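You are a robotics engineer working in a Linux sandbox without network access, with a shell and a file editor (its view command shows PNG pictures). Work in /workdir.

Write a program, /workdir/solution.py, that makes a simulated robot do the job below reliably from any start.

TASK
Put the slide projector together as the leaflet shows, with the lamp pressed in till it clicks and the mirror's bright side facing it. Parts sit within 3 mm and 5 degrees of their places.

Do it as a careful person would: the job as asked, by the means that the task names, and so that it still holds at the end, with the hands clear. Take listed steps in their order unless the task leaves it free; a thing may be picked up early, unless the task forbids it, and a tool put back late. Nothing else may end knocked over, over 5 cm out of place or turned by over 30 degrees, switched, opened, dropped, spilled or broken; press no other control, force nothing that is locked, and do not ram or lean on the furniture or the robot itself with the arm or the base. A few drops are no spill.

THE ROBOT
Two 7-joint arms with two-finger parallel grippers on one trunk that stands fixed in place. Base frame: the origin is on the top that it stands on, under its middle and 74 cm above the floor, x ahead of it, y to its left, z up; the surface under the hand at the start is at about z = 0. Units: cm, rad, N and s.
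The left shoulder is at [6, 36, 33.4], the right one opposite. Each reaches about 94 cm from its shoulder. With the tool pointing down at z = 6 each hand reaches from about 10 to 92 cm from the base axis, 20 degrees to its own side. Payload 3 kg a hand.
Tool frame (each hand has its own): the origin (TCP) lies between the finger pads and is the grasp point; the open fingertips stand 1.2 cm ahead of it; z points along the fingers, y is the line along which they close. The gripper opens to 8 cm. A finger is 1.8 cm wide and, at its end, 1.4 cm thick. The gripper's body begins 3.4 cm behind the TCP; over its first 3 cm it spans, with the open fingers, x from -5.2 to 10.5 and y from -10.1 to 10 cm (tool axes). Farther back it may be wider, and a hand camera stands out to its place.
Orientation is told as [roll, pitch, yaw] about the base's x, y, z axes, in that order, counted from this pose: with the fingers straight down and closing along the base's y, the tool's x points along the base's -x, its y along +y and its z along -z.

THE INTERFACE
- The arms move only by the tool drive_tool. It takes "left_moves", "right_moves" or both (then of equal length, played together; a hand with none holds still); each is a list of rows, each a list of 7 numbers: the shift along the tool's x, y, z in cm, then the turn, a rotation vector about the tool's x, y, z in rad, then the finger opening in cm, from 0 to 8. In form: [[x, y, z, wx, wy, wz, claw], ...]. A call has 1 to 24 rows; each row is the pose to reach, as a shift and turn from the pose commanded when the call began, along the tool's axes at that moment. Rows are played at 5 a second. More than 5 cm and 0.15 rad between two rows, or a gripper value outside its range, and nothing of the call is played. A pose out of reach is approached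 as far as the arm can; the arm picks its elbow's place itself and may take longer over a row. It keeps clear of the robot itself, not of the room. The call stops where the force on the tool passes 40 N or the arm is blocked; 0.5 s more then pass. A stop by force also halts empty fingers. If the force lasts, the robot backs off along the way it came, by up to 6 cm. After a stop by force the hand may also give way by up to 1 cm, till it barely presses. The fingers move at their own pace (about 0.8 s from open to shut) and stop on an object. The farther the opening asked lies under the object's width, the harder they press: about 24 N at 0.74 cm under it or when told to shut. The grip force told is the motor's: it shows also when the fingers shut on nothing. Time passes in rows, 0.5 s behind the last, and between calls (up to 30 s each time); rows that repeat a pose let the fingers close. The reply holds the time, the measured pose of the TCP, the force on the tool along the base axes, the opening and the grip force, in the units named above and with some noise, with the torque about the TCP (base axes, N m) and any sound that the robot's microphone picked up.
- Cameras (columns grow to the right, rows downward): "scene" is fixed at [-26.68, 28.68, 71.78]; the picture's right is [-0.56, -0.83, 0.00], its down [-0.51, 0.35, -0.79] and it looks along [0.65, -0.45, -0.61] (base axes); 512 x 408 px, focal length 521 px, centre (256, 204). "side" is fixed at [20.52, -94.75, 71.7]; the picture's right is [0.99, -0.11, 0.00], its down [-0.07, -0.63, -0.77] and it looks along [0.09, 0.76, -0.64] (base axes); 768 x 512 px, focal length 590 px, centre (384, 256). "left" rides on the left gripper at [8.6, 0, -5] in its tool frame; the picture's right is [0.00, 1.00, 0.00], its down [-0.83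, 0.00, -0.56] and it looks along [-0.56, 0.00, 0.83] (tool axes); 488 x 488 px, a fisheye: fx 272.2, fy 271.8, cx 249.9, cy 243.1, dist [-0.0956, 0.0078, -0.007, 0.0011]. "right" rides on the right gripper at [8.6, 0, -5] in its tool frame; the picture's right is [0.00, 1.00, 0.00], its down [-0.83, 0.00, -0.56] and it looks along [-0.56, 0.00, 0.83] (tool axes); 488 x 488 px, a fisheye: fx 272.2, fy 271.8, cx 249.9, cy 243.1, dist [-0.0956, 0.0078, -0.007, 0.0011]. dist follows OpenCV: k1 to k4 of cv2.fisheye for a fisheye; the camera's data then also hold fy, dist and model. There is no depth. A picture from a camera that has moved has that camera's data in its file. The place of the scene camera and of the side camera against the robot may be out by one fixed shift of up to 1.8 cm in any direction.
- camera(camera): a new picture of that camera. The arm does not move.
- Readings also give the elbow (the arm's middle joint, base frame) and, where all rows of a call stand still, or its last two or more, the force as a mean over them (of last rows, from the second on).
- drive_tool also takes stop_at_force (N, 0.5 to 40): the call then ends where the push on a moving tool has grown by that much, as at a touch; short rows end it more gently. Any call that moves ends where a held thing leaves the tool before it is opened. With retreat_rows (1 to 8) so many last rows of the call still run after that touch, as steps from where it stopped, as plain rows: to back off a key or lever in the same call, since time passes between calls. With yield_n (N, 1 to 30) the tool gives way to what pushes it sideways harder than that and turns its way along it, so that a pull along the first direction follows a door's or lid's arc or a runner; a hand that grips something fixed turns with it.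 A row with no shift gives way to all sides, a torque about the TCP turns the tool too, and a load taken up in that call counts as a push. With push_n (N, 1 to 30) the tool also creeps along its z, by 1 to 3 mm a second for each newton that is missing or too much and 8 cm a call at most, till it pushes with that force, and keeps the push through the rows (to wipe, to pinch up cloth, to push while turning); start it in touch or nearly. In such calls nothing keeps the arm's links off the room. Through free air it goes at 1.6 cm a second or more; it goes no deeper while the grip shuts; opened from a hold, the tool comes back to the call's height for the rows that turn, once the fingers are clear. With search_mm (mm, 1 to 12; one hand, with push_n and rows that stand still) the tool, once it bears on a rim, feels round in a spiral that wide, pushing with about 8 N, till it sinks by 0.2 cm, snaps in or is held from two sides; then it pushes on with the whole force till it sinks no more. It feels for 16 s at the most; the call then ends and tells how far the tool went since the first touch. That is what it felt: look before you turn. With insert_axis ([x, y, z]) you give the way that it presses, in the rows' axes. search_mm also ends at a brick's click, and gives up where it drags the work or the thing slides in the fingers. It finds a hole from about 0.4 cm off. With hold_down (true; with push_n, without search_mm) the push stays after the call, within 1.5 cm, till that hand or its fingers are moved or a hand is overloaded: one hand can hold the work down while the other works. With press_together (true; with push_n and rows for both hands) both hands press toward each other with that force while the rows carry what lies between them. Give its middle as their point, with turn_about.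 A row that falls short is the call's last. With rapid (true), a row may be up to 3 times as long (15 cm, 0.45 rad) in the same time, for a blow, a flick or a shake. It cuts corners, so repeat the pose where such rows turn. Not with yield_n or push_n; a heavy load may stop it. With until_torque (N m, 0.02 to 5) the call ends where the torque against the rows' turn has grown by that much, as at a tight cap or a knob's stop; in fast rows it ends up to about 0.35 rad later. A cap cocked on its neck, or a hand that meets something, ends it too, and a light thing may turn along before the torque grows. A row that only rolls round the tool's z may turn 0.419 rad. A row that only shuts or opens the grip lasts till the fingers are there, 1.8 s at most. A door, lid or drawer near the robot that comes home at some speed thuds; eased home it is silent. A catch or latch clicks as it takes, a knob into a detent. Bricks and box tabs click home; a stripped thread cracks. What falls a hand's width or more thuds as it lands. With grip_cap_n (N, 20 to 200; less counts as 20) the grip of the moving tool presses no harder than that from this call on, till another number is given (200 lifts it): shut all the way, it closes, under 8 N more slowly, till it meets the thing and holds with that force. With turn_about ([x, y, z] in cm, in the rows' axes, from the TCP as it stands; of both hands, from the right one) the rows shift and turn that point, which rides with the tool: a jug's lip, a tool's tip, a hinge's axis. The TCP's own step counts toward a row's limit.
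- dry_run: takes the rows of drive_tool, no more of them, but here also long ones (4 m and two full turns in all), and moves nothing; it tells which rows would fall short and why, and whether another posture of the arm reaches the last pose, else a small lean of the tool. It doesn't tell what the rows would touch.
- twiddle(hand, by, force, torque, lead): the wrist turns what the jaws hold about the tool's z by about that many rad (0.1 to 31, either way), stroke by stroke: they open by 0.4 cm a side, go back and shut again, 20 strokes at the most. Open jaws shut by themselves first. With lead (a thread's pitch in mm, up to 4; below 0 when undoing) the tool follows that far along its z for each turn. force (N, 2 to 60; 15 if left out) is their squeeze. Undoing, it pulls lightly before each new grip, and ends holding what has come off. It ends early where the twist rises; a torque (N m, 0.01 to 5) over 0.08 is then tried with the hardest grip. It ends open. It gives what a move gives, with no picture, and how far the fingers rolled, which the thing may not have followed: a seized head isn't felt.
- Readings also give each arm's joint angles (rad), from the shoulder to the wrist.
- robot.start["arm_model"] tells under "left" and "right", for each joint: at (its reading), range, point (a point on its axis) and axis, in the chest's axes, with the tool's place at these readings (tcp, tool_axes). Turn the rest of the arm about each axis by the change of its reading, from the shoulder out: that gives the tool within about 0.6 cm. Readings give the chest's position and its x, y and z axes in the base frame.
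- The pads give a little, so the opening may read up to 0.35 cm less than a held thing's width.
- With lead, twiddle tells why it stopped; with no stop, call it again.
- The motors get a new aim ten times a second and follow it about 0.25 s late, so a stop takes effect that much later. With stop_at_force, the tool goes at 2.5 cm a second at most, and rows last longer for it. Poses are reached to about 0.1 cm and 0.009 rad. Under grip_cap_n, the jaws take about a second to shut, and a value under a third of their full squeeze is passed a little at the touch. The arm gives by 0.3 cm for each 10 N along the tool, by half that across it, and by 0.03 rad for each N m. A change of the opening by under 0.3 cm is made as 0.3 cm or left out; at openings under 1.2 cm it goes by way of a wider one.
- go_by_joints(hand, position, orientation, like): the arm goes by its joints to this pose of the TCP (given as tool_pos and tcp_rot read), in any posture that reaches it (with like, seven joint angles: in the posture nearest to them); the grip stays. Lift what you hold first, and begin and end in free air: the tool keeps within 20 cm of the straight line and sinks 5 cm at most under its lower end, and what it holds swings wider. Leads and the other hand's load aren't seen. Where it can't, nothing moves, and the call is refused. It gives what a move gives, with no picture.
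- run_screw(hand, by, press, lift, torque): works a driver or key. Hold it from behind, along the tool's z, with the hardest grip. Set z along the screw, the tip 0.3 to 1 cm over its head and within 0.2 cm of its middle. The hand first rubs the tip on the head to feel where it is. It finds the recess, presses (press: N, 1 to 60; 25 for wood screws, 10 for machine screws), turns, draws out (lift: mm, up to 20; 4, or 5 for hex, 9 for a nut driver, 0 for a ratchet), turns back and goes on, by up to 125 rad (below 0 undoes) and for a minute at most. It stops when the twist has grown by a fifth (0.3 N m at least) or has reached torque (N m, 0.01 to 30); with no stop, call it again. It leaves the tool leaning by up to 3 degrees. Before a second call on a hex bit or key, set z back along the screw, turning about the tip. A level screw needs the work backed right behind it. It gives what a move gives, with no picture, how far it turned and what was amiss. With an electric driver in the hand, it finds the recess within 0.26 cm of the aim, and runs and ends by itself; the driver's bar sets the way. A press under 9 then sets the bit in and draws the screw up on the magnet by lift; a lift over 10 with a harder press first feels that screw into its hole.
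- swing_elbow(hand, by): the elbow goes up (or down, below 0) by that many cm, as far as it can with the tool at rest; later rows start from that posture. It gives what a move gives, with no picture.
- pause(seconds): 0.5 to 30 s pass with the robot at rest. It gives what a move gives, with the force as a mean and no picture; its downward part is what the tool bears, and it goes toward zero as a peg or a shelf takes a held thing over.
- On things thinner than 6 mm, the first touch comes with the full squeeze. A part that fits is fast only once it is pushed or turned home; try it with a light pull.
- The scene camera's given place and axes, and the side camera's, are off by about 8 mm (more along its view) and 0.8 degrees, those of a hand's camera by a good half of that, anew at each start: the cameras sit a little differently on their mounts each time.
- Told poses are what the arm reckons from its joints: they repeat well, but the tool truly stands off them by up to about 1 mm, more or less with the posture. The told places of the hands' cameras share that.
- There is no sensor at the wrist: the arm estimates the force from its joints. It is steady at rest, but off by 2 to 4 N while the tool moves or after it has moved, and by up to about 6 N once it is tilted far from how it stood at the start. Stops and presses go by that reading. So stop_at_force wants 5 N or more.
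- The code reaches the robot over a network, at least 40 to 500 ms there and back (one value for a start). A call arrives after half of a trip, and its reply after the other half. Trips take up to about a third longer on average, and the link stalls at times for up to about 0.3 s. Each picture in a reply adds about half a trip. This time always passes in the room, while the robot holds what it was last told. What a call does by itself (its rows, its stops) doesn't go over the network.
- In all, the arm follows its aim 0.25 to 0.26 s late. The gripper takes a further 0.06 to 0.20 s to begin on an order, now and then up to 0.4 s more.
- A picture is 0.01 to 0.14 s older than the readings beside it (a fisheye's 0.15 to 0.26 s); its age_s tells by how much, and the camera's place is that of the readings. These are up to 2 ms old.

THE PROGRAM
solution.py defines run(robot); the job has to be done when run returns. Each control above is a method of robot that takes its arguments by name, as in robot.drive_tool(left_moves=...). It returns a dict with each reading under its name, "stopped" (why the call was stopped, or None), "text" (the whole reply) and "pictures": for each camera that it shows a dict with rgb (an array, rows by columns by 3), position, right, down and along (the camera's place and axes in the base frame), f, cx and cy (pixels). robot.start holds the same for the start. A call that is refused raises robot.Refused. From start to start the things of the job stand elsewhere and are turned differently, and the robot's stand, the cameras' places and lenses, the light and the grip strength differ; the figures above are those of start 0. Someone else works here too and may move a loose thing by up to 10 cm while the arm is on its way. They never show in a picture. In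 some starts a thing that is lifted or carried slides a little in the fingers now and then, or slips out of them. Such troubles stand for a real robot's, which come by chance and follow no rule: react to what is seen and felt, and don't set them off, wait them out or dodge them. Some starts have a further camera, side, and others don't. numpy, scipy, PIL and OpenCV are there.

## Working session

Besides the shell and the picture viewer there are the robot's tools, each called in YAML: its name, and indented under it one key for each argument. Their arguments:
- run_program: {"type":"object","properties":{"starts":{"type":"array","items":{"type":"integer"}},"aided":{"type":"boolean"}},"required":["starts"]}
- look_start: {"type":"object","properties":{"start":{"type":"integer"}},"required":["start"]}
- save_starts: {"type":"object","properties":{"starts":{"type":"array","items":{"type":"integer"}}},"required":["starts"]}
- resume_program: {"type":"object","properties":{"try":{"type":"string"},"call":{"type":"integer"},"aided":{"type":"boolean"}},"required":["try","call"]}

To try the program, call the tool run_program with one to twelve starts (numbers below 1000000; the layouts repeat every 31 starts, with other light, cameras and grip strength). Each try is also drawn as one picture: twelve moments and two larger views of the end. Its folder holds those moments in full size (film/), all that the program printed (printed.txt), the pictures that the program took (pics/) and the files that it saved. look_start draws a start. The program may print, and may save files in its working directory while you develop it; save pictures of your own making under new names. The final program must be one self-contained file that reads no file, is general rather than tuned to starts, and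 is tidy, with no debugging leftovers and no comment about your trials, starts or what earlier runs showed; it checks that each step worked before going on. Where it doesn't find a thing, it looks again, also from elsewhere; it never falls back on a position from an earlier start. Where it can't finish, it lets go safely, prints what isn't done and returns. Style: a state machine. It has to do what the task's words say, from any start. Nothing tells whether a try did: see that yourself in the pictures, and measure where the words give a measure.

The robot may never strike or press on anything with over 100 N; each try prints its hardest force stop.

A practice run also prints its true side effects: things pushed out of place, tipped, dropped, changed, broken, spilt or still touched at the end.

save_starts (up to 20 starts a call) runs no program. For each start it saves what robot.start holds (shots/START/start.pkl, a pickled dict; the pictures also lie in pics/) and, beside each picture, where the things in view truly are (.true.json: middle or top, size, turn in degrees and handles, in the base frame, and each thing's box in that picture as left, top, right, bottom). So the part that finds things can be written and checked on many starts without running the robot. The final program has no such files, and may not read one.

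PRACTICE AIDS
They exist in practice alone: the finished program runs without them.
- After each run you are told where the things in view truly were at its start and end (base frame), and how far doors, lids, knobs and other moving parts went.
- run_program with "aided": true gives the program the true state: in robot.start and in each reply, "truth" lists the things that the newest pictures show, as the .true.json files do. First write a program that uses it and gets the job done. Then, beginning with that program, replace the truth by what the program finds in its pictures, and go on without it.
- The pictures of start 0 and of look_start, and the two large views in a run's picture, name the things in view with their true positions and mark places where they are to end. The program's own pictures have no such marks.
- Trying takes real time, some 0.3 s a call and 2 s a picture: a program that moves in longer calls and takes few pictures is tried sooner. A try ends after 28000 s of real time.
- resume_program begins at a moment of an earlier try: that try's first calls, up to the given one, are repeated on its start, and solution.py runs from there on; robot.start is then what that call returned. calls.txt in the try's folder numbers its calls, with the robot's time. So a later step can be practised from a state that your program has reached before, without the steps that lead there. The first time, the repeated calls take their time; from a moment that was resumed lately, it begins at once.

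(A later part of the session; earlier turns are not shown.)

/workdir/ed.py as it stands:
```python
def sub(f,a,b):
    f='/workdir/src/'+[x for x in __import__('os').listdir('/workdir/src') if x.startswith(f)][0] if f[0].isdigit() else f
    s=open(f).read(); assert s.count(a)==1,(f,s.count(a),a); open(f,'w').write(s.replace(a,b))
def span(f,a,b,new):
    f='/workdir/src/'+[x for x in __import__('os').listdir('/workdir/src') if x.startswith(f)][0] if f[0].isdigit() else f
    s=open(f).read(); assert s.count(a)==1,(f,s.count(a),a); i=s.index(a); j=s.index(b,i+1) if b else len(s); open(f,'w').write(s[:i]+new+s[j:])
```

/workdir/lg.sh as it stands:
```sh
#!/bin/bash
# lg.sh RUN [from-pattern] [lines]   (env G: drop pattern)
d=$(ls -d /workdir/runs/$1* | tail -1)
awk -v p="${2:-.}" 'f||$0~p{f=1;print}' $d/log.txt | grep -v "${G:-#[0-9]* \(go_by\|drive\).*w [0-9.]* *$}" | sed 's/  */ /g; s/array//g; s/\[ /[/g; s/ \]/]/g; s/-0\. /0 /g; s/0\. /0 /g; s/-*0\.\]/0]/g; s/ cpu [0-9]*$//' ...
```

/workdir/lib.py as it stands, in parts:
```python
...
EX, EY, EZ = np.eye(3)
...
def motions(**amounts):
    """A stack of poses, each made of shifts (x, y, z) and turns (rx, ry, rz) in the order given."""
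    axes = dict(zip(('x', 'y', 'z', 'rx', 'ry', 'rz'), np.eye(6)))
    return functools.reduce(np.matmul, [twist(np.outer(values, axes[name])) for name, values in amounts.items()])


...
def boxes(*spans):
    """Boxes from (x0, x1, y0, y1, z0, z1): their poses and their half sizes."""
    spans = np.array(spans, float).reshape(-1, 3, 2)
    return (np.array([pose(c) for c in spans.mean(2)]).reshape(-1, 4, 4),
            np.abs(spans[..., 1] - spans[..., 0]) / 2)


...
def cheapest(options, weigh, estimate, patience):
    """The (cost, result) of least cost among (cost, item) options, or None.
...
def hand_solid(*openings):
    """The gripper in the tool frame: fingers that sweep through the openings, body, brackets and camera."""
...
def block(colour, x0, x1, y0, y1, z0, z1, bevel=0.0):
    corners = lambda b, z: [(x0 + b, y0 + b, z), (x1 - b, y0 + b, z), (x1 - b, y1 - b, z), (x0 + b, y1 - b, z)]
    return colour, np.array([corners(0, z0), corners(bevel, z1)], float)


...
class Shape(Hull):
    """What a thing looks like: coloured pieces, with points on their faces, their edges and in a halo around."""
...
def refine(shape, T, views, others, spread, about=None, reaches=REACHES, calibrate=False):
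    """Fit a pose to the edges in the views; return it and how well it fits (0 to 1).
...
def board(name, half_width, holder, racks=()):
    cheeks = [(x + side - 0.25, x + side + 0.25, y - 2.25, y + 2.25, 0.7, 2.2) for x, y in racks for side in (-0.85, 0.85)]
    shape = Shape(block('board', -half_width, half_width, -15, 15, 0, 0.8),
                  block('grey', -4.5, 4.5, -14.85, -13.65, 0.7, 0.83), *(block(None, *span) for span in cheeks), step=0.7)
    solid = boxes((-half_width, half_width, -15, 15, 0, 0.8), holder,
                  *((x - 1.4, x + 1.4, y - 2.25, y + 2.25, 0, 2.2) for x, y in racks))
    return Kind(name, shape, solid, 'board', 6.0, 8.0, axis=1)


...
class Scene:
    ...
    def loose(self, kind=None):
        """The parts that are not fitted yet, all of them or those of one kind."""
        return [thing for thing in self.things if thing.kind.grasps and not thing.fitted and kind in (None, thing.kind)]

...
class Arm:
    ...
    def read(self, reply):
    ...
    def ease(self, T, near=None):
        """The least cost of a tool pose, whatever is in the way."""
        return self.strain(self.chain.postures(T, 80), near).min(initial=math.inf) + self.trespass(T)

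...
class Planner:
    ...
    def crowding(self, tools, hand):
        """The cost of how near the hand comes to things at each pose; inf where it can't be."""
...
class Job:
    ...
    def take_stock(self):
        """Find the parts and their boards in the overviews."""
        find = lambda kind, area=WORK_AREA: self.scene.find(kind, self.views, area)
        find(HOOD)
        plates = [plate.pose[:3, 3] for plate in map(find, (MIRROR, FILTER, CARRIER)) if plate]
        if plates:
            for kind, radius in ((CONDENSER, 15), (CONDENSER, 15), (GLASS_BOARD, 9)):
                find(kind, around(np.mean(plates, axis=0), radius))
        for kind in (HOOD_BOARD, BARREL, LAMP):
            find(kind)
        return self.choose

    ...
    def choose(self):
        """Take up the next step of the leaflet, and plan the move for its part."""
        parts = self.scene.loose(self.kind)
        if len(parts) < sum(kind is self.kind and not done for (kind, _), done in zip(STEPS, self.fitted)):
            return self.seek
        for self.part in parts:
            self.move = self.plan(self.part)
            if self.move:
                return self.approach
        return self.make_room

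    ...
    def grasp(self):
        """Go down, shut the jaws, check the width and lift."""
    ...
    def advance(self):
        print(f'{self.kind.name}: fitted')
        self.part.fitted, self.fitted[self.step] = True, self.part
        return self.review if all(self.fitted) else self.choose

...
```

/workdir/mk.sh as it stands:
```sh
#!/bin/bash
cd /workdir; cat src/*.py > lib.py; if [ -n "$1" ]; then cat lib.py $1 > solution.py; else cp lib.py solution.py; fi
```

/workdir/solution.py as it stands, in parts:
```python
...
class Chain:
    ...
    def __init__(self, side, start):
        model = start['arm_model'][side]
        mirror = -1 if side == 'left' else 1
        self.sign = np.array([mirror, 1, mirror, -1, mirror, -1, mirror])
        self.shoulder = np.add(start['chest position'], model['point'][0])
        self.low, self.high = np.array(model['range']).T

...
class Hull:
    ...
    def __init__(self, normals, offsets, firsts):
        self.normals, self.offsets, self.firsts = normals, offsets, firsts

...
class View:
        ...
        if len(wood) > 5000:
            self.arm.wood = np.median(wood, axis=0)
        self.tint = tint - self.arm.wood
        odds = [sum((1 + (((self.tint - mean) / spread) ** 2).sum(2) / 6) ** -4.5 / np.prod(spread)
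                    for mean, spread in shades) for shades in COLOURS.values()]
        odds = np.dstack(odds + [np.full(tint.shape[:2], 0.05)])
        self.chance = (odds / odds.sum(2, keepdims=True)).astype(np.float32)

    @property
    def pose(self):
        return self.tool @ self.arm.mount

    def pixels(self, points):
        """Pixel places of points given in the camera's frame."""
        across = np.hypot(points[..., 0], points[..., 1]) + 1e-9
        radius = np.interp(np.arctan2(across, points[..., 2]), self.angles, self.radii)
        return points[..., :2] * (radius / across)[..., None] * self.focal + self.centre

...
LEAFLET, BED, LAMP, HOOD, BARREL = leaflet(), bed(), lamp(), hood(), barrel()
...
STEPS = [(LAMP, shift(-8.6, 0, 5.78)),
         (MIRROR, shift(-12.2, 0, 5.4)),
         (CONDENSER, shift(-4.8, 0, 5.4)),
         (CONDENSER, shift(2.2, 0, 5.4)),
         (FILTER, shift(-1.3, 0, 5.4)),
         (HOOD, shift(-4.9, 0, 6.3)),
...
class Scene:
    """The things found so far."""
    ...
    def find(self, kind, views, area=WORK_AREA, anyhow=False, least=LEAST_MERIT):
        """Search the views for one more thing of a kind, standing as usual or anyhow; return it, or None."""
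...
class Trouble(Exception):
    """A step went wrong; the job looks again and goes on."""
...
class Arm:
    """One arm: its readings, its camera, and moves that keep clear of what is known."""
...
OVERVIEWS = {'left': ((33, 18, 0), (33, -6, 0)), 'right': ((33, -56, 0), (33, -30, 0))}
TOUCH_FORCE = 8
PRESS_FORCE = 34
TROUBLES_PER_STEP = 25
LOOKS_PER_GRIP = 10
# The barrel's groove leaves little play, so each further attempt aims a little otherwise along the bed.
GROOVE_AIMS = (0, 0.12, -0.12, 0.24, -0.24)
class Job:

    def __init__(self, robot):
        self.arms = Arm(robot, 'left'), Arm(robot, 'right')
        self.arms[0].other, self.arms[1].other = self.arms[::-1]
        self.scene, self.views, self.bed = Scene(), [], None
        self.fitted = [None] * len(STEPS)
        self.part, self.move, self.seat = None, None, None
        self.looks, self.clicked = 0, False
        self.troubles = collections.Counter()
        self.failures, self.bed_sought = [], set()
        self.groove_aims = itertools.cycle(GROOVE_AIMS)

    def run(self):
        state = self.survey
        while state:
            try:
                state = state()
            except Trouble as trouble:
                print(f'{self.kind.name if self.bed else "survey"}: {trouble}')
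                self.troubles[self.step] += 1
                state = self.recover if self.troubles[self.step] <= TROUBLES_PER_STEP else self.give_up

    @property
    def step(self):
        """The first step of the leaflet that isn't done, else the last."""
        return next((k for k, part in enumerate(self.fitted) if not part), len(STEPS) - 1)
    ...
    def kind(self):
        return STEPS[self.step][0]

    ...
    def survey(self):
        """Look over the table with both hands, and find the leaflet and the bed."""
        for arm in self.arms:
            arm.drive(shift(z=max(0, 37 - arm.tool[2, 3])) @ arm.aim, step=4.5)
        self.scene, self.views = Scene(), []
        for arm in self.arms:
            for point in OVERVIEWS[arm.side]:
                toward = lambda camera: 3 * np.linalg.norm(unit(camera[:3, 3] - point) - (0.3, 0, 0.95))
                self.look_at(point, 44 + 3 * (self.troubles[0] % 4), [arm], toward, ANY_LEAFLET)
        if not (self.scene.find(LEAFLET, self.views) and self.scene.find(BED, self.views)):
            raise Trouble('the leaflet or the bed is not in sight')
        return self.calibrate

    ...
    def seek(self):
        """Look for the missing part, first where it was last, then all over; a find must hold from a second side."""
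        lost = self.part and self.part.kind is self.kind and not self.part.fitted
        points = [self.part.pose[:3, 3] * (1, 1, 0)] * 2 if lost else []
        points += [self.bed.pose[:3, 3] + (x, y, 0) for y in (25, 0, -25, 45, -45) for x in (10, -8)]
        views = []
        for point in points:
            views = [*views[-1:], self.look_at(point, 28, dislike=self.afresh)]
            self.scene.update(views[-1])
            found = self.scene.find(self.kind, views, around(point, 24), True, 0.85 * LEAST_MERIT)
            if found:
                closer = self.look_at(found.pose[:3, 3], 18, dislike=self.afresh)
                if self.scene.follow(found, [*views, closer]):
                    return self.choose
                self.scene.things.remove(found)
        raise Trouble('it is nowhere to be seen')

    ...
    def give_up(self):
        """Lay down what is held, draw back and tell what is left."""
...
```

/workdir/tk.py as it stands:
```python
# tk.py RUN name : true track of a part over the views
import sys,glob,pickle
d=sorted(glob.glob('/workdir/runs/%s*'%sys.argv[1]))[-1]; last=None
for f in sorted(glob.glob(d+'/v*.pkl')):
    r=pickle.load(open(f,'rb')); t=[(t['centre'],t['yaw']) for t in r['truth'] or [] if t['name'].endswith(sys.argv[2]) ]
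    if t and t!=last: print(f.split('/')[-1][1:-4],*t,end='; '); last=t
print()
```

run_program:
  starts: [25,2,3]
  aided: true

```text
start 25: the program ran to its end; ended at 246 s after 125 calls; force stops 0; side effects: none; picture: runs/030_start25/film.png
truly, at the start (base frame, cm): lamp mirror middle [41.1, 5.9, 4.3], turned -92.0 degrees; condenser lens middle [40.8, -2.1, 4.3], turned -92.0 degrees; heat filter middle [32.1, 6.2, 4.3], turned -92.0 degrees; condenser lens middle [31.8, -1.8, 4.3], turned -92.0 degrees; slide carrier middle [22.8, -1.5, 4.3], turned -92.0 degrees; lens barrel middle [16.7, -47.4, 2.6], turned -68.0 degrees; lamp hood middle [42.2, -58.5, 5.8], turned -76.0 degrees; projector lamp middle [18.4, 14.9, 1.3], turned 126.0 degrees; projector hood board middle [30.9, -55.4, 1.7], turned -81.0 degrees; projector bed middle [33.7, -25.0, 2.9], turned -90.0 degrees; projector leaflet middle [60.8, -26.1, 13.3], turned -88.0 degrees; projector glass board middle [31.9, 2.2, 1.1], turned -92.0 degrees
truly, at the end (base frame, cm): lamp mirror middle [41.1, 5.9, 4.3], turned -92.0 degrees; condenser lens middle [40.8, -2.1, 4.3], turned -92.0 degrees; heat filter middle [32.1, 6.2, 4.3], turned -92.0 degrees; condenser lens middle [31.8, -1.8, 4.3], turned -92.0 degrees; slide carrier middle [22.8, -1.5, 4.3], turned -92.0 degrees; lens barrel middle [16.7, -47.4, 2.6], turned -68.0 degrees; lamp hood middle [33.8, -20.1, 7.5], turned -90.0 degrees; projector lamp middle [18.4, 14.9, 1.3], turned 126.0 degrees
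hood: fitted
The projector is assembled.

start 2: the program ran to its end; ended at 264 s after 130 calls; force stops 0; side effects: none; picture: runs/030_start2/film.png
truly, at the start (base frame, cm): lamp mirror middle [40.0, 7.2, 4.3], turned -88.0 degrees; condenser lens middle [40.3, -0.8, 4.3], turned -88.0 degrees; heat filter middle [31.0, 6.8, 4.3], turned -88.0 degrees; condenser lens middle [31.3, -1.1, 4.3], turned -88.0 degrees; slide carrier middle [22.3, -1.5, 4.3], turned -88.0 degrees; lens barrel middle [19.2, -32.3, 2.1], turned 46.0 degrees; lamp hood middle [41.4, -65.9, 5.8], turned -60.0 degrees; projector lamp middle [17.0, 23.6, 1.3], turned -72.0 degrees; projector leaflet middle [60.0, -26.9, 13.3], turned -90.0 degrees; projector glass board middle [31.2, 2.8, 1.1], turned -88.0 degrees; projector bed middle [33.7, -25.0, 2.9], turned -90.0 degrees
truly, at the end (base frame, cm): lamp mirror middle [40.0, 7.2, 4.3], turned -88.0 degrees; condenser lens middle [40.3, -0.8, 4.3], turned -88.0 degrees; heat filter middle [31.0, 6.8, 4.3], turned -88.0 degrees; condenser lens middle [31.3, -1.1, 4.3], turned -88.0 degrees; slide carrier middle [22.3, -1.5, 4.3], turned -88.0 degrees; lens barrel middle [19.2, -32.3, 2.1], turned 46.0 degrees; lamp hood middle [33.6, -20.2, 7.5], turned -90.0 degrees; projector lamp middle [17.0, 23.6, 1.3], turned -72.0 degrees
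truly, parts that move: record player platter turns from 0 (shut) to 360 (open) degrees: -0 at the start, -0 to -0 on the way, -0 at the end
hood: fitted
The projector is assembled.

start 3: the program ran to its end; ended at 214 s after 116 calls; force stops 0; side effects: none; picture: runs/030_start3/film.png
truly, at the start (base frame, cm): lamp mirror middle [42.7, 6.5, 4.3], turned -90.0 degrees; condenser lens middle [42.7, -1.5, 4.3], turned -90.0 degrees; heat filter middle [33.7, 6.5, 4.3], turned -90.0 degrees; condenser lens middle [33.7, -1.5, 4.3], turned -90.0 degrees; slide carrier middle [24.7, -1.5, 4.3], turned -90.0 degrees; lens barrel middle [20.4, -35.9, 2.1], turned -121.0 degrees; lamp hood middle [49.3, -53.9, 5.8], turned 168.0 degrees; projector lamp middle [30.1, 13.4, 1.3], turned 101.0 degrees; projector leaflet middle [61.6, -23.2, 13.3], turned -90.0 degrees; projector glass board middle [33.7, 2.5, 1.1], turned -90.0 degrees; projector bed middle [33.7, -25.0, 2.9], turned -90.0 degrees; projector hood board middle [33.4, -53.8, 1.7], turned -93.0 degrees
truly, at the end (base frame, cm): lamp mirror middle [42.7, 6.5, 4.3], turned -90.0 degrees; condenser lens middle [42.7, -1.5, 4.3], turned -90.0 degrees; heat filter middle [33.7, 6.5, 4.3], turned -90.0 degrees; condenser lens middle [33.7, -1.5, 4.3], turned -90.0 degrees; slide carrier middle [24.7, -1.5, 4.3], turned -90.0 degrees; lens barrel middle [20.4, -35.9, 2.1], turned -121.0 degrees; lamp hood middle [33.7, -20.2, 7.5], turned -90.0 degrees; projector lamp middle [30.1, 13.4, 1.3], turned 101.0 degrees
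truly, parts that move: record player platter turns from 0 (shut) to 360 (open) degrees: -0 at the start, -0 to -0 on the way, -0 at the end
hood: fitted
The projector is assembled.
```

```bash
cd /workdir; for s in 25 2 3; do python tk.py 030_start$s hood; W=150 G='#[0-9]\|view\|^[a-z_]* hood\|follow [^h]\|bright\|follow heat' ./lg.sh 030_start$s "TOPPLE" 40 | grep -v "^ \["; done 2>&1 | head -75
```

```text
000_survey ([42.2, -58.5, 5.8], -76.0); 011_checkgrip ([42.2, -58.6, 18.1], -76.0); 012_checkgrip ([58.0, -60.1, 16.5], 0.0); 013_seek ([57.9, -60.0, 3.5], 0.0); 016_checkgrip ([57.9, -60.0, 16.5], 0.0); 017_checkgrip ([50.4, 21.0, 17.3], 87.0); 018_approach ([49.9, 21.0, 5.1], 90.0); 019_checkgrip ([49.8, 21.0, 18.1], 90.0); 020_checkgrip ([33.7, -20.2, 18.1], -90.0); 021_inspect ([33.8, -20.1, 7.5], -90.0); 
TOPPLE [[1. 0 0 58.]
 follow hood True 0.58 0.58 [42.2 -58.64 4.69] tilt 0.00 moved 0.09 0.01
 held True 0.43 0.43 [-0.02 0.03 -0.03 0 0 0]
 held True 0.57 0.57 [0.01 0.02 -0.01 0 0 0]
 above 0.00 [-0.04 -0.01]
 search hood 0.76 (([57.99, -58.98, 3.54]), ([1., 0., 0])) 2s
 follow hood True 0.70 0.69 [57.97 -58.94 3.51] tilt 0.00 moved 0.05 0.02
 move hood right relay w 3.4 rough [-3.7 0 5.46] [0 -0.61 -0.8] take [54.27 -64.41 3.52] [0 0.79 -0.61] 5.2 put [50 17.28 9.36] [0.61 0 -0.8] 4.4
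 follow hood True 0.72 0.67 [57.94 -59.01 3.5] tilt 0.00 moved 0.07 0.01
 held True 0.55 0.55 [0.01 0.03 0 0 0 0]
 held True 0.15 0.34 [0.34 0.02 0.52 0.04 -0.05 0.04]
 above 0.08 [-0.11 0.08]
 move hood left final w 7.0 [0 0 2.95] [-0.3 0 -0.96] take [50 20.98 6.85] [0 -0.3 -0.96] 8.0 put [33.71 -20.11 9.25] [0 0.29 -0.96] 8
 follow hood True 0.65 0.65 [49.86 21. 3.9] tilt 0.00 moved 0.14 0.01
 held True 0.47 0.47 [-0.03 0 -0.03 0 -0.01 0]
 held True 0.43 0.44 [-0.01 -0.02 0 0 0 0]
 bedfit [0 0]
 above 0.03 [0.03 0.01]
 sits hood True 0.51 0.52 [-0.04 0.05 0 0 0 0] 
finish slide carrier
000_survey ([42.2, -58.5, 5.8], -76.0); 011_checkgrip ([42.2, -58.6, 18.1], -76.0); 012_checkgrip ([58.0, -60.1, 16.5], 0.0); 013_seek ([57.9, -60.0, 3.5], 0.0); 016_checkgrip ([57.9, -60.0, 16.5], 0.0); 017_checkgrip ([50.4, 21.0, 17.3], 87.0); 018_approach ([49.9, 21.0, 5.1], 90.0); 019_checkgrip ([49.8, 21.0, 18.1], 90.0); 020_checkgrip ([33.7, -20.2, 18.1], -90.0); 021_inspect ([33.8, -20.1, 7.5], -90.0); 
TOPPLE [[1. 0 0 58.]
 follow hood True 0.58 0.58 [42.2 -58.64 4.69] tilt 0.00 moved 0.09 0.01
 held True 0.43 0.43 [-0.02 0.03 -0.03 0 0 0]
 held True 0.57 0.57 [0.01 0.02 -0.01 0 0 0]
 above 0.00 [-0.04 -0.01]
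 search hood 0.76 (([57.99, -58.98, 3.54]), ([1., 0., 0])) 2s
 follow hood True 0.70 0.69 [57.97 -58.94 3.51] tilt 0.00 moved 0.05 0.02
 move hood right relay w 3.4 rough [-3.7 0 5.46] [0 -0.61 -0.8] take [54.27 -64.41 3.52] [0 0.79 -0.61] 5.2 put [50 17.28 9.36] [0.61 0 -0.8] 4.4
 follow hood True 0.72 0.67 [57.94 -59.01 3.5] tilt 0.00 moved 0.07 0.01
 held True 0.55 0.55 [0.01 0.03 0 0 0 0]
 held True 0.15 0.34 [0.34 0.02 0.52 0.04 -0.05 0.04]
 above 0.08 [-0.11 0.08]
 move hood left final w 7.0 [0 0 2.95] [-0.3 0 -0.96] take [50 20.98 6.85] [0 -0.3 -0.96] 8.0 put [33.71 -20.11 9.25] [0 0.29 -0.96] 8
 follow hood True 0.65 0.65 [49.86 21. 3.9] tilt 0.00 moved 0.14 0.01
 held True 0.47 0.47 [-0.03 0 -0.03 0 -0.01 0]
 held True 0.43 0.44 [-0.01 -0.02 0 0 0 0]
 bedfit [0 0]
 above 0.03 [0.03 0.01]
 sits hood True 0.51 0.52 [-0.04 0.05 0 0 0 0] 
finish slide carrier
000_survey ([49.3, -53.9, 5.8], 168.0); 011_checkgrip ([49.3, -53.8, 18.8], 168.0); 012_checkgrip ([56.0, -68.9, 13.6], -96.0); 013_checkgrip ([58.0, 16.9, 18.0], 90.0); 014_seek ([58.1, 16.9, 5.1], 90.0); 019_checkgrip ([58.0, 16.9, 18.1], 90.0); 020_checkgrip ([33.7, -20.2, 18.1], -90.0); 021_inspect ([33.7, -20.2, 7.5], -90.0); 
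TOPPLE [[0 0 -1. 58.]
 follow hood True 0.60 0.43 [49.07 -54.07 4.82] tilt 0.10 moved 0.29 0.03
 held True 0.27 0.42 [-0.01 0 0.2 0.02 0.01 -0.01]
 held True 0.13 0.55 [0.36 0.17 -0.13 0.11 -0.56 0.16]
 move hood right relay w 3.31 rough [-3.8 -0.2 5.62] [0.08 -0.33 -0.94] put [58.2 13.15 9.52] [0.33 0.08 -0.94] 4.3100000000000005
 held True 0.31 0.34 [0 0 0 0 0 0]
 above 0.11 [0.03 -0.01]
 search hood 0.40 (([57.45, 17.41, 5.22]), ([0 , 1. , -0.03])) 3s
 follow hood False 0.31 0.29 [57.45 17.41 5.22] tilt 0.03 moved 0.00 0.00
 search hood 0.61 (([58.04, 16.92, 3.9]), ([-0.01, 1. , 0])) 4s
 follow hood True 0.63 0.64 [58.07 16.9 3.9] tilt 0.00 moved 0.03 0.01
 move hood left final w 7.0 [0 0 2.95] [-0.3 0 -0.96] take [58.07 16.9 6.85] [0 -0.29 -0.96] 8.0 put [33.69 -20.15 9.22] [0 0.3 -0.96] 8
 follow hood True 0.69 0.69 [58.06 16.9 3.9] tilt 0.00 moved 0.01 0.00
 held True 0.47 0.47 [-0.02 0.04 -0.02 0 0 0]
 held True 0.39 0.39 [-0.01 -0.01 0.01 0 0 0]
 bedfit [0 0]
 above 0.08 [-0.02 -0.02]
 sits hood True 0.57 0.57 [0.03 -0.03 0 0 0 0] 
finish slide carrier
```

```bash
cd /workdir; python - <<'E'
from ed import *
sub('40',"TROUBLES_PER_STEP = 25\n","STATES_PER_STEP = 250\nVAIN_SEARCHES = 4\n")
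span('40',"    def __init__(self, robot):","    @property\n    def step",'''    def __init__(self, robot):
        self.robot = robot
        self.arms = Arm(robot, 'left'), Arm(robot, 'right')
        self.arms[0].other, self.arms[1].other = self.arms[::-1]
        self.scene, self.views, self.bed = Scene(), [], None
        self.fitted = [None] * len(STEPS)
        self.part, self.move, self.seat = None, None, None
        self.looks, self.clicked, self.vain_searches = 0, False, 0
        self.failures, self.bed_sought = [], set()
        self.groove_aims, self.survey_heights = itertools.cycle(GROOVE_AIMS), itertools.cycle(SURVEY_HEIGHTS)

    def run(self):
        state, spent = self.survey, collections.Counter()
        while state and spent[self.step] < STATES_PER_STEP and self.vain_searches < VAIN_SEARCHES:
            spent[self.step] += 1
            try:
                state = state()
            except (Trouble, self.robot.Refused) as trouble:
                print(f'{self.kind.name if self.bed else "survey"}: {trouble}')
                state = self.recover
        if state:
            self.give_up()

''')
sub('40',"TOUCH_FORCE = 8\n","SURVEY_HEIGHTS = (44, 47, 50, 53)\nTOUCH_FORCE = 8\n")
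sub('40',"        self.scene, self.views = Scene(), []\n        for arm in self.arms:\n            for point in OVERVIEWS[arm.side]:",
 "        self.scene, self.views, height = Scene(), [], next(self.survey_heights)\n        for arm in self.arms:\n            for point in OVERVIEWS[arm.side]:")
sub('40',"44 + 3 * (self.troubles[0] % 4)","height")
sub('40',"""        raise Trouble('it is nowhere to be seen')""","""        self.vain_searches += 1
        raise Trouble('it is nowhere to be seen')""")
sub('40',"""        if not (self.scene.find(LEAFLET, self.views) and self.scene.find(BED, self.views)):
""","""        if not (self.scene.find(LEAFLET, self.views) and self.scene.find(BED, self.views)):
            self.vain_searches += 1
""")
sub('40',"VAIN_SEARCHES = 4","VAIN_SEARCHES = 6")
E
./mk.sh; awk 'length>120{print FILENAME":"FNR": "$0}' src/*.py; python -m pyflakes solution.py 2>&1 | head; python -m pycodestyle --max-line-length=120 solution.py 2>&1 | head -5
```

```text
src/20_vision.py:219:         profile = profile @ np.array([[0.5, 2, 0], [0.5, -2, 2], [0.5, 0, -2]]) / (profile.mean((1, 2)) + 25)[:, None, None]
src/25_things.py:65:     sideways = (EY, motions(z=height, rz=roll, rx=skew, x=-back, ry=lean), (width + 1.8 * np.abs(np.sin(skew))) / np.cos(skew),
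src/25_things.py:139:     cheeks = [(x + side - 0.25, x + side + 0.25, y - 2.25, y + 2.25, 0.7, 2.2) for x, y in racks for side in (-0.85, 0.85)]
src/25_things.py:141:                   block('grey', -4.5, 4.5, -14.85, -13.65, 0.7, 0.83), *(block(None, *span) for span in cheeks), step=0.7)
src/35_plan.py:85:                 total = costs + self.crowding(tools, hand_solid(grasp.width, opening)) + (1 - spare) + 0.6 * (1 + tools[:, 2, 2])
src/35_plan.py:93:             self.puts[key] = cheapest(options, weigh, lambda option: arm.ease(option[0] @ grasp.pose), 3), grasp, targets
src/40_job.py:308:         T, quality = refine(BED.shape, bed, [view], others, [0.003, 0.15, 0.003, 0.0003, 0.0003, 0.001], bed, (4, 3, 2, 1.5))
python3.13: No module named pyflakes
python3.13: No module named pycodestyle
```

```bash
cd /workdir; python - <<'E'
from ed import *
sub('20',"""        profile = profile @ np.array([[0.5, 2, 0], [0.5, -2, 2], [0.5, 0, -2]]) / (profile.mean((1, 2)) + 25)[:, None, None]
""","""        brightness = profile.mean((1, 2), keepdims=True) + 25
        profile = profile @ np.array([[0.5, 2, 0], [0.5, -2, 2], [0.5, 0, -2]]) / brightness
""")
sub('25',"""    sideways = (EY, motions(z=height, rz=roll, rx=skew, x=-back, ry=lean), (width + 1.8 * np.abs(np.sin(skew))) / np.cos(skew),
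                0.1 * height ** 2 + 4 * skew ** 2 + 2 * np.abs(short))""","""    sideways = (EY, motions(z=height, rz=roll, rx=skew, x=-back, ry=lean),
                (width + 1.8 * np.abs(np.sin(skew))) / np.cos(skew),
                0.1 * height ** 2 + 4 * skew ** 2 + 2 * np.abs(short))""")
span('25',"    cheeks = [(x + side","    solid = boxes((-half_width","""    cheeks = [block(None, x + side - 0.25, x + side + 0.25, y - 2.25, y + 2.25, 0.7, 2.2)
              for x, y in racks for side in (-0.85, 0.85)]
    shape = Shape(block('board', -half_width, half_width, -15, 15, 0, 0.8),
                  block('grey', -4.5, 4.5, -14.85, -13.65, 0.7, 0.83), *cheeks, step=0.7)
""")
sub('35',"""                total = costs + self.crowding(tools, hand_solid(grasp.width, opening)) + (1 - spare) + 0.6 * (1 + tools[:, 2, 2])
""","""                total = costs + self.crowding(tools, hand_solid(grasp.width, opening))
                total += 1 - spare + 0.6 * (1 + tools[:, 2, 2])
""")
sub('35',"""            self.puts[key] = cheapest(options, weigh, lambda option: arm.ease(option[0] @ grasp.pose), 3), grasp, targets
""","""            best = cheapest(options, weigh, lambda option: arm.ease(option[0] @ grasp.pose), 3)
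            self.puts[key] = best, grasp, targets  # keeping both keeps their ids unique
""")
sub('40',"""        T, quality = refine(BED.shape, bed, [view], others, [0.003, 0.15, 0.003, 0.0003, 0.0003, 0.001], bed, (4, 3, 2, 1.5))
""","""        sideways = [0.003, 0.15, 0.003, 0.0003, 0.0003, 0.001]
        T, quality = refine(BED.shape, bed, [view], others, sideways, bed, (4, 3, 2, 1.5))
""")
sub('40',"""        parts = self.scene.loose(self.kind)
        if len""","""        if all(self.fitted):
            return self.review
        parts = self.scene.loose(self.kind)
        if len""")
sub('40',"return self.review if all(self.fitted) else self.choose","return self.choose")
E
./mk.sh tail.py; awk 'length>120{print FILENAME":"FNR": "$0}' src/*.py; cat > unused.py <<'E'
import ast,collections,re
src=open('lib.py').read(); t=ast.parse(src); words=collections.Counter(re.findall(r'\w+',src))
for n in ast.walk(t):
    names=[n.name] if isinstance(n,(ast.FunctionDef,ast.ClassDef)) else [n.id] if isinstance(n,ast.Name) else [n.attr] if isinstance(n,ast.Attribute) and isinstance(n.ctx,ast.Store) else [n.arg] if isinstance(n,ast.arg) else []
    for x in names:
        if words[x]==1 and not(isinstance(n,ast.Name) and isinstance(n.ctx,ast.Load)): print('once',x)
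E
python unused.py; python -c "import solution"
```

```text
(no output)
```

run_program:
  starts: [66,67,69,71,72,76,92,95,96,99]
  aided: true

```text
start 66: the program ran to its end; ended at 747 s after 369 calls; force stops 0; side effects: none; picture: runs/031_start66/film.png
truly, at the start (base frame, cm): lamp mirror middle [42.7, 16.5, 4.3], turned -90.0 degrees; condenser lens middle [42.7, 8.5, 4.3], turned -90.0 degrees; heat filter middle [33.7, 16.5, 4.3], turned -90.0 degrees; condenser lens middle [33.7, 8.5, 4.3], turned -90.0 degrees; slide carrier middle [24.7, 8.5, 4.3], turned -90.0 degrees; lens barrel middle [17.2, -50.8, 2.7], turned -177.0 degrees; lamp hood middle [38.5, -40.4, 5.9], turned 171.0 degrees; projector lamp middle [52.1, 7.9, 1.3], turned -69.0 degrees; projector leaflet middle [60.2, -15.0, 13.3], turned -90.0 degrees; projector bed middle [33.7, -15.0, 2.9], turned -90.0 degrees; projector hood board middle [32.6, -44.7, 1.7], turned -86.0 degrees; projector glass board middle [33.7, 12.5, 1.1], turned -90.0 degrees; record player platter middle [98.5, 36.0, 12.7], turned to -0.0 degrees (shut 0.0, open 360.0)
truly, at the end (base frame, cm): lamp mirror middle [33.7, -2.8, 5.9], turned -90.0 degrees; condenser lens middle [33.6, -10.2, 5.9], turned -90.0 degrees; heat filter middle [33.7, -13.7, 5.9], turned -90.0 degrees; condenser lens middle [33.6, -17.2, 5.9], turned -90.0 degrees; slide carrier middle [33.7, -21.2, 5.9], turned -90.0 degrees; lens barrel middle [33.7, -26.9, 5.4], turned -90.0 degrees; lamp hood middle [33.7, -10.1, 7.5], turned -90.0 degrees; projector lamp middle [33.7, -6.4, 5.8], turned -76.0 degrees
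truly, parts that move: record player platter turns from 0 (shut) to 360 (open) degrees: -0 at the start, -0 to -0 on the way, -0 at the end
lamp: it hung badly and was laid down
lamp: fitted
mirror: fitted
condenser: fitted
condenser: fitted
heat filter: fitted
hood: fitted
slide carrier: fitted
lens barrel: fitted
The projector is assembled.

start 67: the program ran to its end; ended at 615 s after 342 calls; force stops 0; side effects: none; picture: runs/031_start67/film.png
truly, at the start (base frame, cm): lamp mirror middle [41.9, 6.5, 4.3], turned -88.0 degrees; condenser lens middle [42.1, -1.5, 4.3], turned -88.0 degrees; heat filter middle [32.9, 6.2, 4.3], turned -88.0 degrees; condenser lens middle [33.1, -1.8, 4.3], turned -88.0 degrees; slide carrier middle [24.2, -2.0, 4.3], turned -88.0 degrees; lens barrel middle [20.5, -58.4, 2.9], turned 119.0 degrees; lamp hood middle [46.5, -57.2, 5.8], turned -168.0 degrees; projector lamp middle [25.6, 12.0, 1.6], turned 128.0 degrees; projector hood board middle [31.2, -54.0, 1.7], turned -91.0 degrees; projector leaflet middle [61.2, -25.0, 13.3], turned -90.0 degrees; projector bed middle [33.7, -25.0, 2.9], turned -90.0 degrees; projector glass board middle [33.0, 2.2, 1.1], turned -88.0 degrees
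truly, at the end (base frame, cm): lamp mirror middle [33.7, -12.8, 5.9], turned -90.0 degrees; condenser lens middle [33.7, -20.2, 5.9], turned -90.0 degrees; heat filter middle [33.7, -23.7, 5.9], turned -90.0 degrees; condenser lens middle [33.6, -27.2, 5.9], turned -90.0 degrees; slide carrier middle [33.7, -31.2, 5.9], turned -90.0 degrees; lens barrel middle [33.7, -36.9, 5.4], turned -90.0 degrees; lamp hood middle [33.7, -20.0, 7.5], turned -90.0 degrees; projector lamp middle [33.7, -16.4, 5.8], turned 5.0 degrees
lamp: fitted
mirror: fitted
condenser: the lift was stopped
condenser: fitted
condenser: fitted
heat filter: fitted
hood: fitted
slide carrier: fitted
lens barrel: the lift was stopped
lens barrel: fitted
The projector is assembled.

start 69: the program ran to its end; ended at 618 s after 357 calls; force stops 0; side effects: none; picture: runs/031_start69/film.png
truly, at the start (base frame, cm): lamp mirror middle [42.7, 16.5, 4.3], turned -90.0 degrees; condenser lens middle [42.7, 8.5, 4.3], turned -90.0 degrees; heat filter middle [33.7, 16.5, 4.3], turned -90.0 degrees; condenser lens middle [33.7, 8.5, 4.3], turned -90.0 degrees; slide carrier middle [24.7, 8.5, 4.3], turned -90.0 degrees; lens barrel middle [44.2, -25.7, 2.1], turned 90.0 degrees; lamp hood middle [44.9, -54.0, 5.8], turned -15.0 degrees; projector lamp middle [48.3, 25.2, 1.3], turned 100.0 degrees; projector leaflet middle [60.1, -14.8, 13.3], turned -91.0 degrees; projector glass board middle [33.7, 12.5, 1.1], turned -90.0 degrees; projector hood board middle [31.5, -47.0, 1.7], turned -97.0 degrees; projector bed middle [33.7, -15.0, 2.9], turned -90.0 degrees
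truly, at the end (base frame, cm): lamp mirror middle [33.7, -2.8, 5.9], turned -90.0 degrees; condenser lens middle [33.7, -10.2, 5.9], turned -90.0 degrees; heat filter middle [33.7, -13.7, 5.9], turned -90.0 degrees; condenser lens middle [33.7, -17.2, 5.9], turned -90.0 degrees; slide carrier middle [33.7, -21.2, 5.9], turned -90.0 degrees; lens barrel middle [33.7, -26.9, 5.4], turned -90.0 degrees; lamp hood middle [33.7, -10.0, 7.5], turned -90.0 degrees; projector lamp middle [33.7, -6.4, 5.8], turned -59.0 degrees
lamp: fitted
mirror: fitted
condenser: fitted
condenser: fitted
heat filter: fitted
hood: fitted
slide carrier: fitted
lens barrel: the lift was stopped
lens barrel: the right arm was stopped on its way: stopped (right hand): the held thing left the tool; the commanded pose is now the measured one
lens barrel: no grasp reaches it
lens barrel: fitted
The projector is assembled.

start 71: the simulator could not run this start; take another

start 72: the program ran to its end; ended at 596 s after 311 calls; force stops 0; side effects: none; picture: runs/031_start72/film.png
truly, at the start (base frame, cm): lamp mirror middle [42.7, 6.5, 4.3], turned -90.0 degrees; condenser lens middle [42.7, -1.5, 4.3], turned -90.0 degrees; heat filter middle [33.7, 6.5, 4.3], turned -90.0 degrees; condenser lens middle [33.7, -1.5, 4.3], turned -90.0 degrees; slide carrier middle [24.7, -1.5, 4.3], turned -90.0 degrees; lens barrel middle [45.2, -35.9, 2.1], turned 96.0 degrees; lamp hood middle [36.7, -63.2, 5.8], turned 50.0 degrees; projector lamp middle [17.5, -13.3, 1.3], turned 59.0 degrees; projector leaflet middle [60.2, -25.0, 13.3], turned -90.0 degrees; projector hood board middle [33.1, -56.8, 1.7], turned -85.0 degrees; projector bed middle [33.7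, -25.0, 2.9], turned -90.0 degrees; projector glass board middle [33.7, 2.5, 1.1], turned -90.0 degrees
truly, at the end (base frame, cm): lamp mirror middle [33.7, -12.8, 5.9], turned -90.0 degrees; condenser lens middle [33.7, -20.2, 5.9], turned -90.0 degrees; heat filter middle [33.7, -23.7, 5.9], turned -90.0 degrees; condenser lens middle [33.7, -27.2, 5.9], turned -90.0 degrees; slide carrier middle [33.7, -31.2, 5.9], turned -90.0 degrees; lens barrel middle [33.7, -36.9, 5.4], turned -90.0 degrees; lamp hood middle [33.7, -20.1, 7.5], turned -90.0 degrees; projector lamp middle [33.7, -16.4, 5.8], turned -42.0 degrees
truly, parts that move: record player platter turns from 0 (shut) to 360 (open) degrees: -0 at the start, -0 to -0 on the way, -0 at the end
lamp: fitted
mirror: it lies otherwise than planned for
mirror: fitted
condenser: fitted
condenser: fitted
heat filter: fitted
hood: fitted
slide carrier: fitted
lens barrel: the hand met something on its way down
lens barrel: it is no longer where it was
lens barrel: fitted
The projector is assembled.

start 76: the program ran to its end; ended at 1084 s after 587 calls; force stops 0; side effects: none; picture: runs/031_start76/film.png
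truly, at the start (base frame, cm): lamp mirror middle [40.7, 11.2, 4.3], turned -96.0 degrees; condenser lens middle [39.9, 3.3, 4.3], turned -96.0 degrees; heat filter middle [31.7, 12.1, 4.3], turned -96.0 degrees; condenser lens middle [30.9, 4.2, 4.3], turned -96.0 degrees; slide carrier middle [22.0, 5.1, 4.3], turned -96.0 degrees; lens barrel middle [19.1, -28.3, 2.1], turned 96.0 degrees; lamp hood middle [27.0, -47.5, 5.9], turned 71.0 degrees; projector lamp middle [46.3, -12.9, 1.3], turned -160.0 degrees; projector leaflet middle [60.8, -21.8, 13.3], turned -88.0 degrees; projector hood board middle [33.3, -49.7, 1.7], turned -92.0 degrees; projector bed middle [33.7, -20.0, 2.9], turned -90.0 degrees; projector glass board middle [31.3, 8.2, 1.1], turned -96.0 degrees
truly, at the end (base frame, cm): lamp mirror middle [33.6, -7.8, 5.9], turned -90.0 degrees; condenser lens middle [33.7, -15.2, 5.9], turned -90.0 degrees; heat filter middle [33.6, -18.7, 5.9], turned -90.0 degrees; condenser lens middle [33.6, -22.2, 5.9], turned -90.0 degrees; slide carrier middle [33.7, -26.2, 5.9], turned -90.0 degrees; lens barrel middle [33.8, -31.9, 5.4], turned -90.0 degrees; lamp hood middle [33.7, -15.1, 7.5], turned -90.0 degrees; projector lamp middle [33.7, -11.4, 5.8], turned -14.0 degrees
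truly, parts that move: record player platter turns from 0 (shut) to 360 (open) degrees: -0 at the start, -0 to -0 on the way, -0 at the end
lamp: fitted
mirror: fitted
condenser: fitted
condenser: fitted
heat filter: fitted
hood: the hand met something on its way down
hood: it is no longer where it was
hood: the left arm was stopped on its way: 
hood: the left arm was stopped on its way: 
hood: the left arm was stopped on its way: 
hood: the left arm was stopped on its way: 
hood: the left arm was stopped on its way: 
hood: the left arm finds no clear way
hood: the left arm finds no clear way
hood: the left arm finds no clear way
hood: the left arm finds no clear way
hood: the left arm finds no clear way
hood: the left arm finds no clear way
hood: the left arm finds no clear way
hood: the left arm finds no clear way
hood: the left arm finds no clear way
hood: the left arm finds no clear way
hood: the left arm finds no clear way
hood: the left arm finds no clear way
hood: the left arm finds no clear way
hood: the left arm finds no clear way
hood: the left arm finds no clear way
hood: the left arm finds no clear way
hood: the left arm finds no clear way
hood: the left arm finds no clear way
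hood: the left arm finds no clear way
hood: the left arm finds no clear way
hood: the left arm finds no clear way
hood: the left arm finds no clear way
hood: the left arm finds no clear way
hood: it hung badly and was laid down
hood: fitted
slide carrier: fitted
lens barrel: fitted
The projector is assembled.

start 92: the program ran to its end; ended at 532 s after 303 calls; force stops 0; side effects: none; picture: runs/031_start92/film.png
truly, at the start (base frame, cm): lamp mirror middle [41.5, 11.1, 4.3], turned -97.0 degrees; condenser lens middle [40.5, 3.2, 4.3], turned -97.0 degrees; heat filter middle [32.6, 12.2, 4.3], turned -97.0 degrees; condenser lens middle [31.6, 4.3, 4.3], turned -97.0 degrees; slide carrier middle [22.7, 5.4, 4.3], turned -97.0 degrees; lens barrel middle [23.6, -42.9, 2.9], turned 132.0 degrees; lamp hood middle [38.3, -52.9, 5.9], turned -132.0 degrees; projector lamp middle [32.5, -3.0, 1.3], turned -89.0 degrees; projector leaflet middle [60.6, -22.7, 13.3], turned -88.0 degrees; projector hood board middle [32.0, -50.9, 1.7], turned -88.0 degrees; projector bed middle [33.7, -20.0, 2.9], turned -90.0 degrees; projector glass board middle [32.1, 8.2, 1.1], turned -97.0 degrees
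truly, at the end (base frame, cm): lamp mirror middle [33.7, -7.8, 5.9], turned -90.0 degrees; condenser lens middle [33.7, -15.2, 5.9], turned -90.0 degrees; heat filter middle [33.6, -18.7, 5.9], turned -90.0 degrees; condenser lens middle [33.6, -22.2, 5.9], turned -90.0 degrees; slide carrier middle [33.6, -26.2, 5.9], turned -90.0 degrees; lens barrel middle [33.7, -31.8, 5.4], turned -90.0 degrees; lamp hood middle [33.7, -15.1, 7.5], turned -90.0 degrees; projector lamp middle [33.6, -11.4, 5.8], turned 116.0 degrees
truly, parts that move: record player platter turns from 0 (shut) to 360 (open) degrees: -0 at the start, -0 to -0 on the way, -0 at the end
lamp: it lies otherwise than planned for
lamp: fitted
mirror: fitted
condenser: fitted
condenser: fitted
heat filter: fitted
hood: fitted
slide carrier: fitted
lens barrel: fitted
The projector is assembled.

start 95: the program ran to its end; ended at 662 s after 350 calls; force stops 0; side effects: none; picture: runs/031_start95/film.png
truly, at the start (base frame, cm): lamp mirror middle [40.0, 7.2, 4.3], turned -88.0 degrees; condenser lens middle [40.3, -0.8, 4.3], turned -88.0 degrees; heat filter middle [31.0, 6.8, 4.3], turned -88.0 degrees; condenser lens middle [31.3, -1.1, 4.3], turned -88.0 degrees; slide carrier middle [22.3, -1.5, 4.3], turned -88.0 degrees; lens barrel middle [19.2, -32.3, 2.1], turned 46.0 degrees; lamp hood middle [41.4, -65.9, 5.8], turned -60.0 degrees; projector lamp middle [17.0, 23.6, 1.3], turned -72.0 degrees; projector leaflet middle [60.4, -26.9, 13.3], turned -91.0 degrees; projector glass board middle [31.2, 2.8, 1.1], turned -88.0 degrees; projector bed middle [33.7, -25.0, 2.9], turned -90.0 degrees
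truly, at the end (base frame, cm): lamp mirror middle [33.6, -12.8, 5.9], turned -90.0 degrees; condenser lens middle [33.6, -20.2, 5.9], turned -90.0 degrees; heat filter middle [33.6, -23.7, 5.9], turned -90.0 degrees; condenser lens middle [33.6, -27.2, 5.9], turned -90.0 degrees; slide carrier middle [33.6, -31.2, 5.9], turned -90.0 degrees; lens barrel middle [33.7, -36.8, 5.4], turned -90.0 degrees; lamp hood middle [33.7, -20.0, 7.5], turned -90.0 degrees; projector lamp middle [33.6, -16.4, 5.8], turned 106.0 degrees
truly, parts that move: record player platter turns from 0 (shut) to 360 (open) degrees: -0 at the start, -0 to -0 on the way, -0 at the end
lamp: the lift was stopped
lamp: fitted
mirror: it lies otherwise than planned for
mirror: fitted
condenser: fitted
condenser: fitted
heat filter: fitted
hood: fitted
slide carrier: fitted
lens barrel: it hung badly and was laid down
lens barrel: fitted
The projector is assembled.

start 96: the program ran to its end; ended at 622 s after 326 calls; force stops 0; side effects: none; picture: runs/031_start96/film.png
truly, at the start (base frame, cm): lamp mirror middle [42.7, 6.5, 4.3], turned -90.0 degrees; condenser lens middle [42.7, -1.5, 4.3], turned -90.0 degrees; heat filter middle [33.7, 6.5, 4.3], turned -90.0 degrees; condenser lens middle [33.7, -1.5, 4.3], turned -90.0 degrees; slide carrier middle [24.7, -1.5, 4.3], turned -90.0 degrees; lens barrel middle [20.4, -35.9, 2.1], turned -121.0 degrees; lamp hood middle [49.3, -53.9, 5.8], turned 168.0 degrees; projector lamp middle [30.1, 13.4, 1.3], turned 101.0 degrees; projector leaflet middle [61.6, -23.2, 13.3], turned -90.0 degrees; projector hood board middle [33.4, -53.8, 1.7], turned -93.0 degrees; projector glass board middle [33.7, 2.5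, 1.1], turned -90.0 degrees; projector bed middle [33.7, -25.0, 2.9], turned -90.0 degrees
truly, at the end (base frame, cm): lamp mirror middle [33.6, -12.8, 5.9], turned -90.0 degrees; condenser lens middle [33.6, -20.2, 5.9], turned -90.0 degrees; heat filter middle [33.6, -23.7, 5.9], turned -90.0 degrees; condenser lens middle [33.6, -27.2, 5.9], turned -90.0 degrees; slide carrier middle [33.6, -31.2, 5.9], turned -90.0 degrees; lens barrel middle [33.6, -36.9, 5.4], turned -90.0 degrees; lamp hood middle [33.7, -20.1, 7.5], turned -90.0 degrees; projector lamp middle [33.7, -16.4, 5.8], turned 2.0 degrees
truly, parts that move: record player platter turns from 0 (shut) to 360 (open) degrees: -0 at the start, -0 to -0 on the way, -0 at the end
lamp: fitted
mirror: it lies otherwise than planned for
mirror: fitted
condenser: fitted
condenser: fitted
heat filter: fitted
hood: fitted
slide carrier: fitted
lens barrel: fitted
The projector is assembled.

start 99: the program ran to its end; ended at 622 s after 339 calls; force stops 0; side effects: none; picture: runs/031_start99/film.png
truly, at the start (base frame, cm): lamp mirror middle [42.7, 16.5, 4.3], turned -90.0 degrees; condenser lens middle [42.7, 8.5, 4.3], turned -90.0 degrees; heat filter middle [33.7, 16.5, 4.3], turned -90.0 degrees; condenser lens middle [33.7, 8.5, 4.3], turned -90.0 degrees; slide carrier middle [24.7, 8.5, 4.3], turned -90.0 degrees; lens barrel middle [33.0, -53.7, 2.9], turned -156.0 degrees; lamp hood middle [15.2, -16.6, 5.1], turned 71.0 degrees; projector lamp middle [13.0, 9.6, 1.3], turned -48.0 degrees; projector leaflet middle [60.2, -15.0, 13.3], turned -90.0 degrees; projector bed middle [33.7, -15.0, 2.9], turned -90.0 degrees; projector glass board middle [33.7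, 12.5, 1.1], turned -90.0 degrees; projector hood board middle [32.3, -47.3, 1.7], turned -101.0 degrees
truly, at the end (base frame, cm): lamp mirror middle [33.7, -2.8, 5.9], turned -90.0 degrees; condenser lens middle [33.6, -10.2, 5.9], turned -90.0 degrees; heat filter middle [33.7, -13.7, 5.9], turned -90.0 degrees; condenser lens middle [33.6, -17.2, 5.9], turned -90.0 degrees; slide carrier middle [33.6, -21.2, 5.9], turned -90.0 degrees; lens barrel middle [33.6, -26.9, 5.4], turned -90.0 degrees; lamp hood middle [33.8, -10.2, 7.5], turned -90.0 degrees; projector lamp middle [33.7, -6.4, 5.8], turned 154.0 degrees
truly, parts that move: record player platter turns from 0 (shut) to 360 (open) degrees: -0 at the start, -0 to -0 on the way, -0 at the end
lamp: fitted
mirror: it lies otherwise than planned for
mirror: fitted
condenser: fitted
condenser: fitted
heat filter: fitted
hood: fitted
slide carrier: fitted
lens barrel: the jaws missed it
lens barrel: fitted
The projector is assembled.
```

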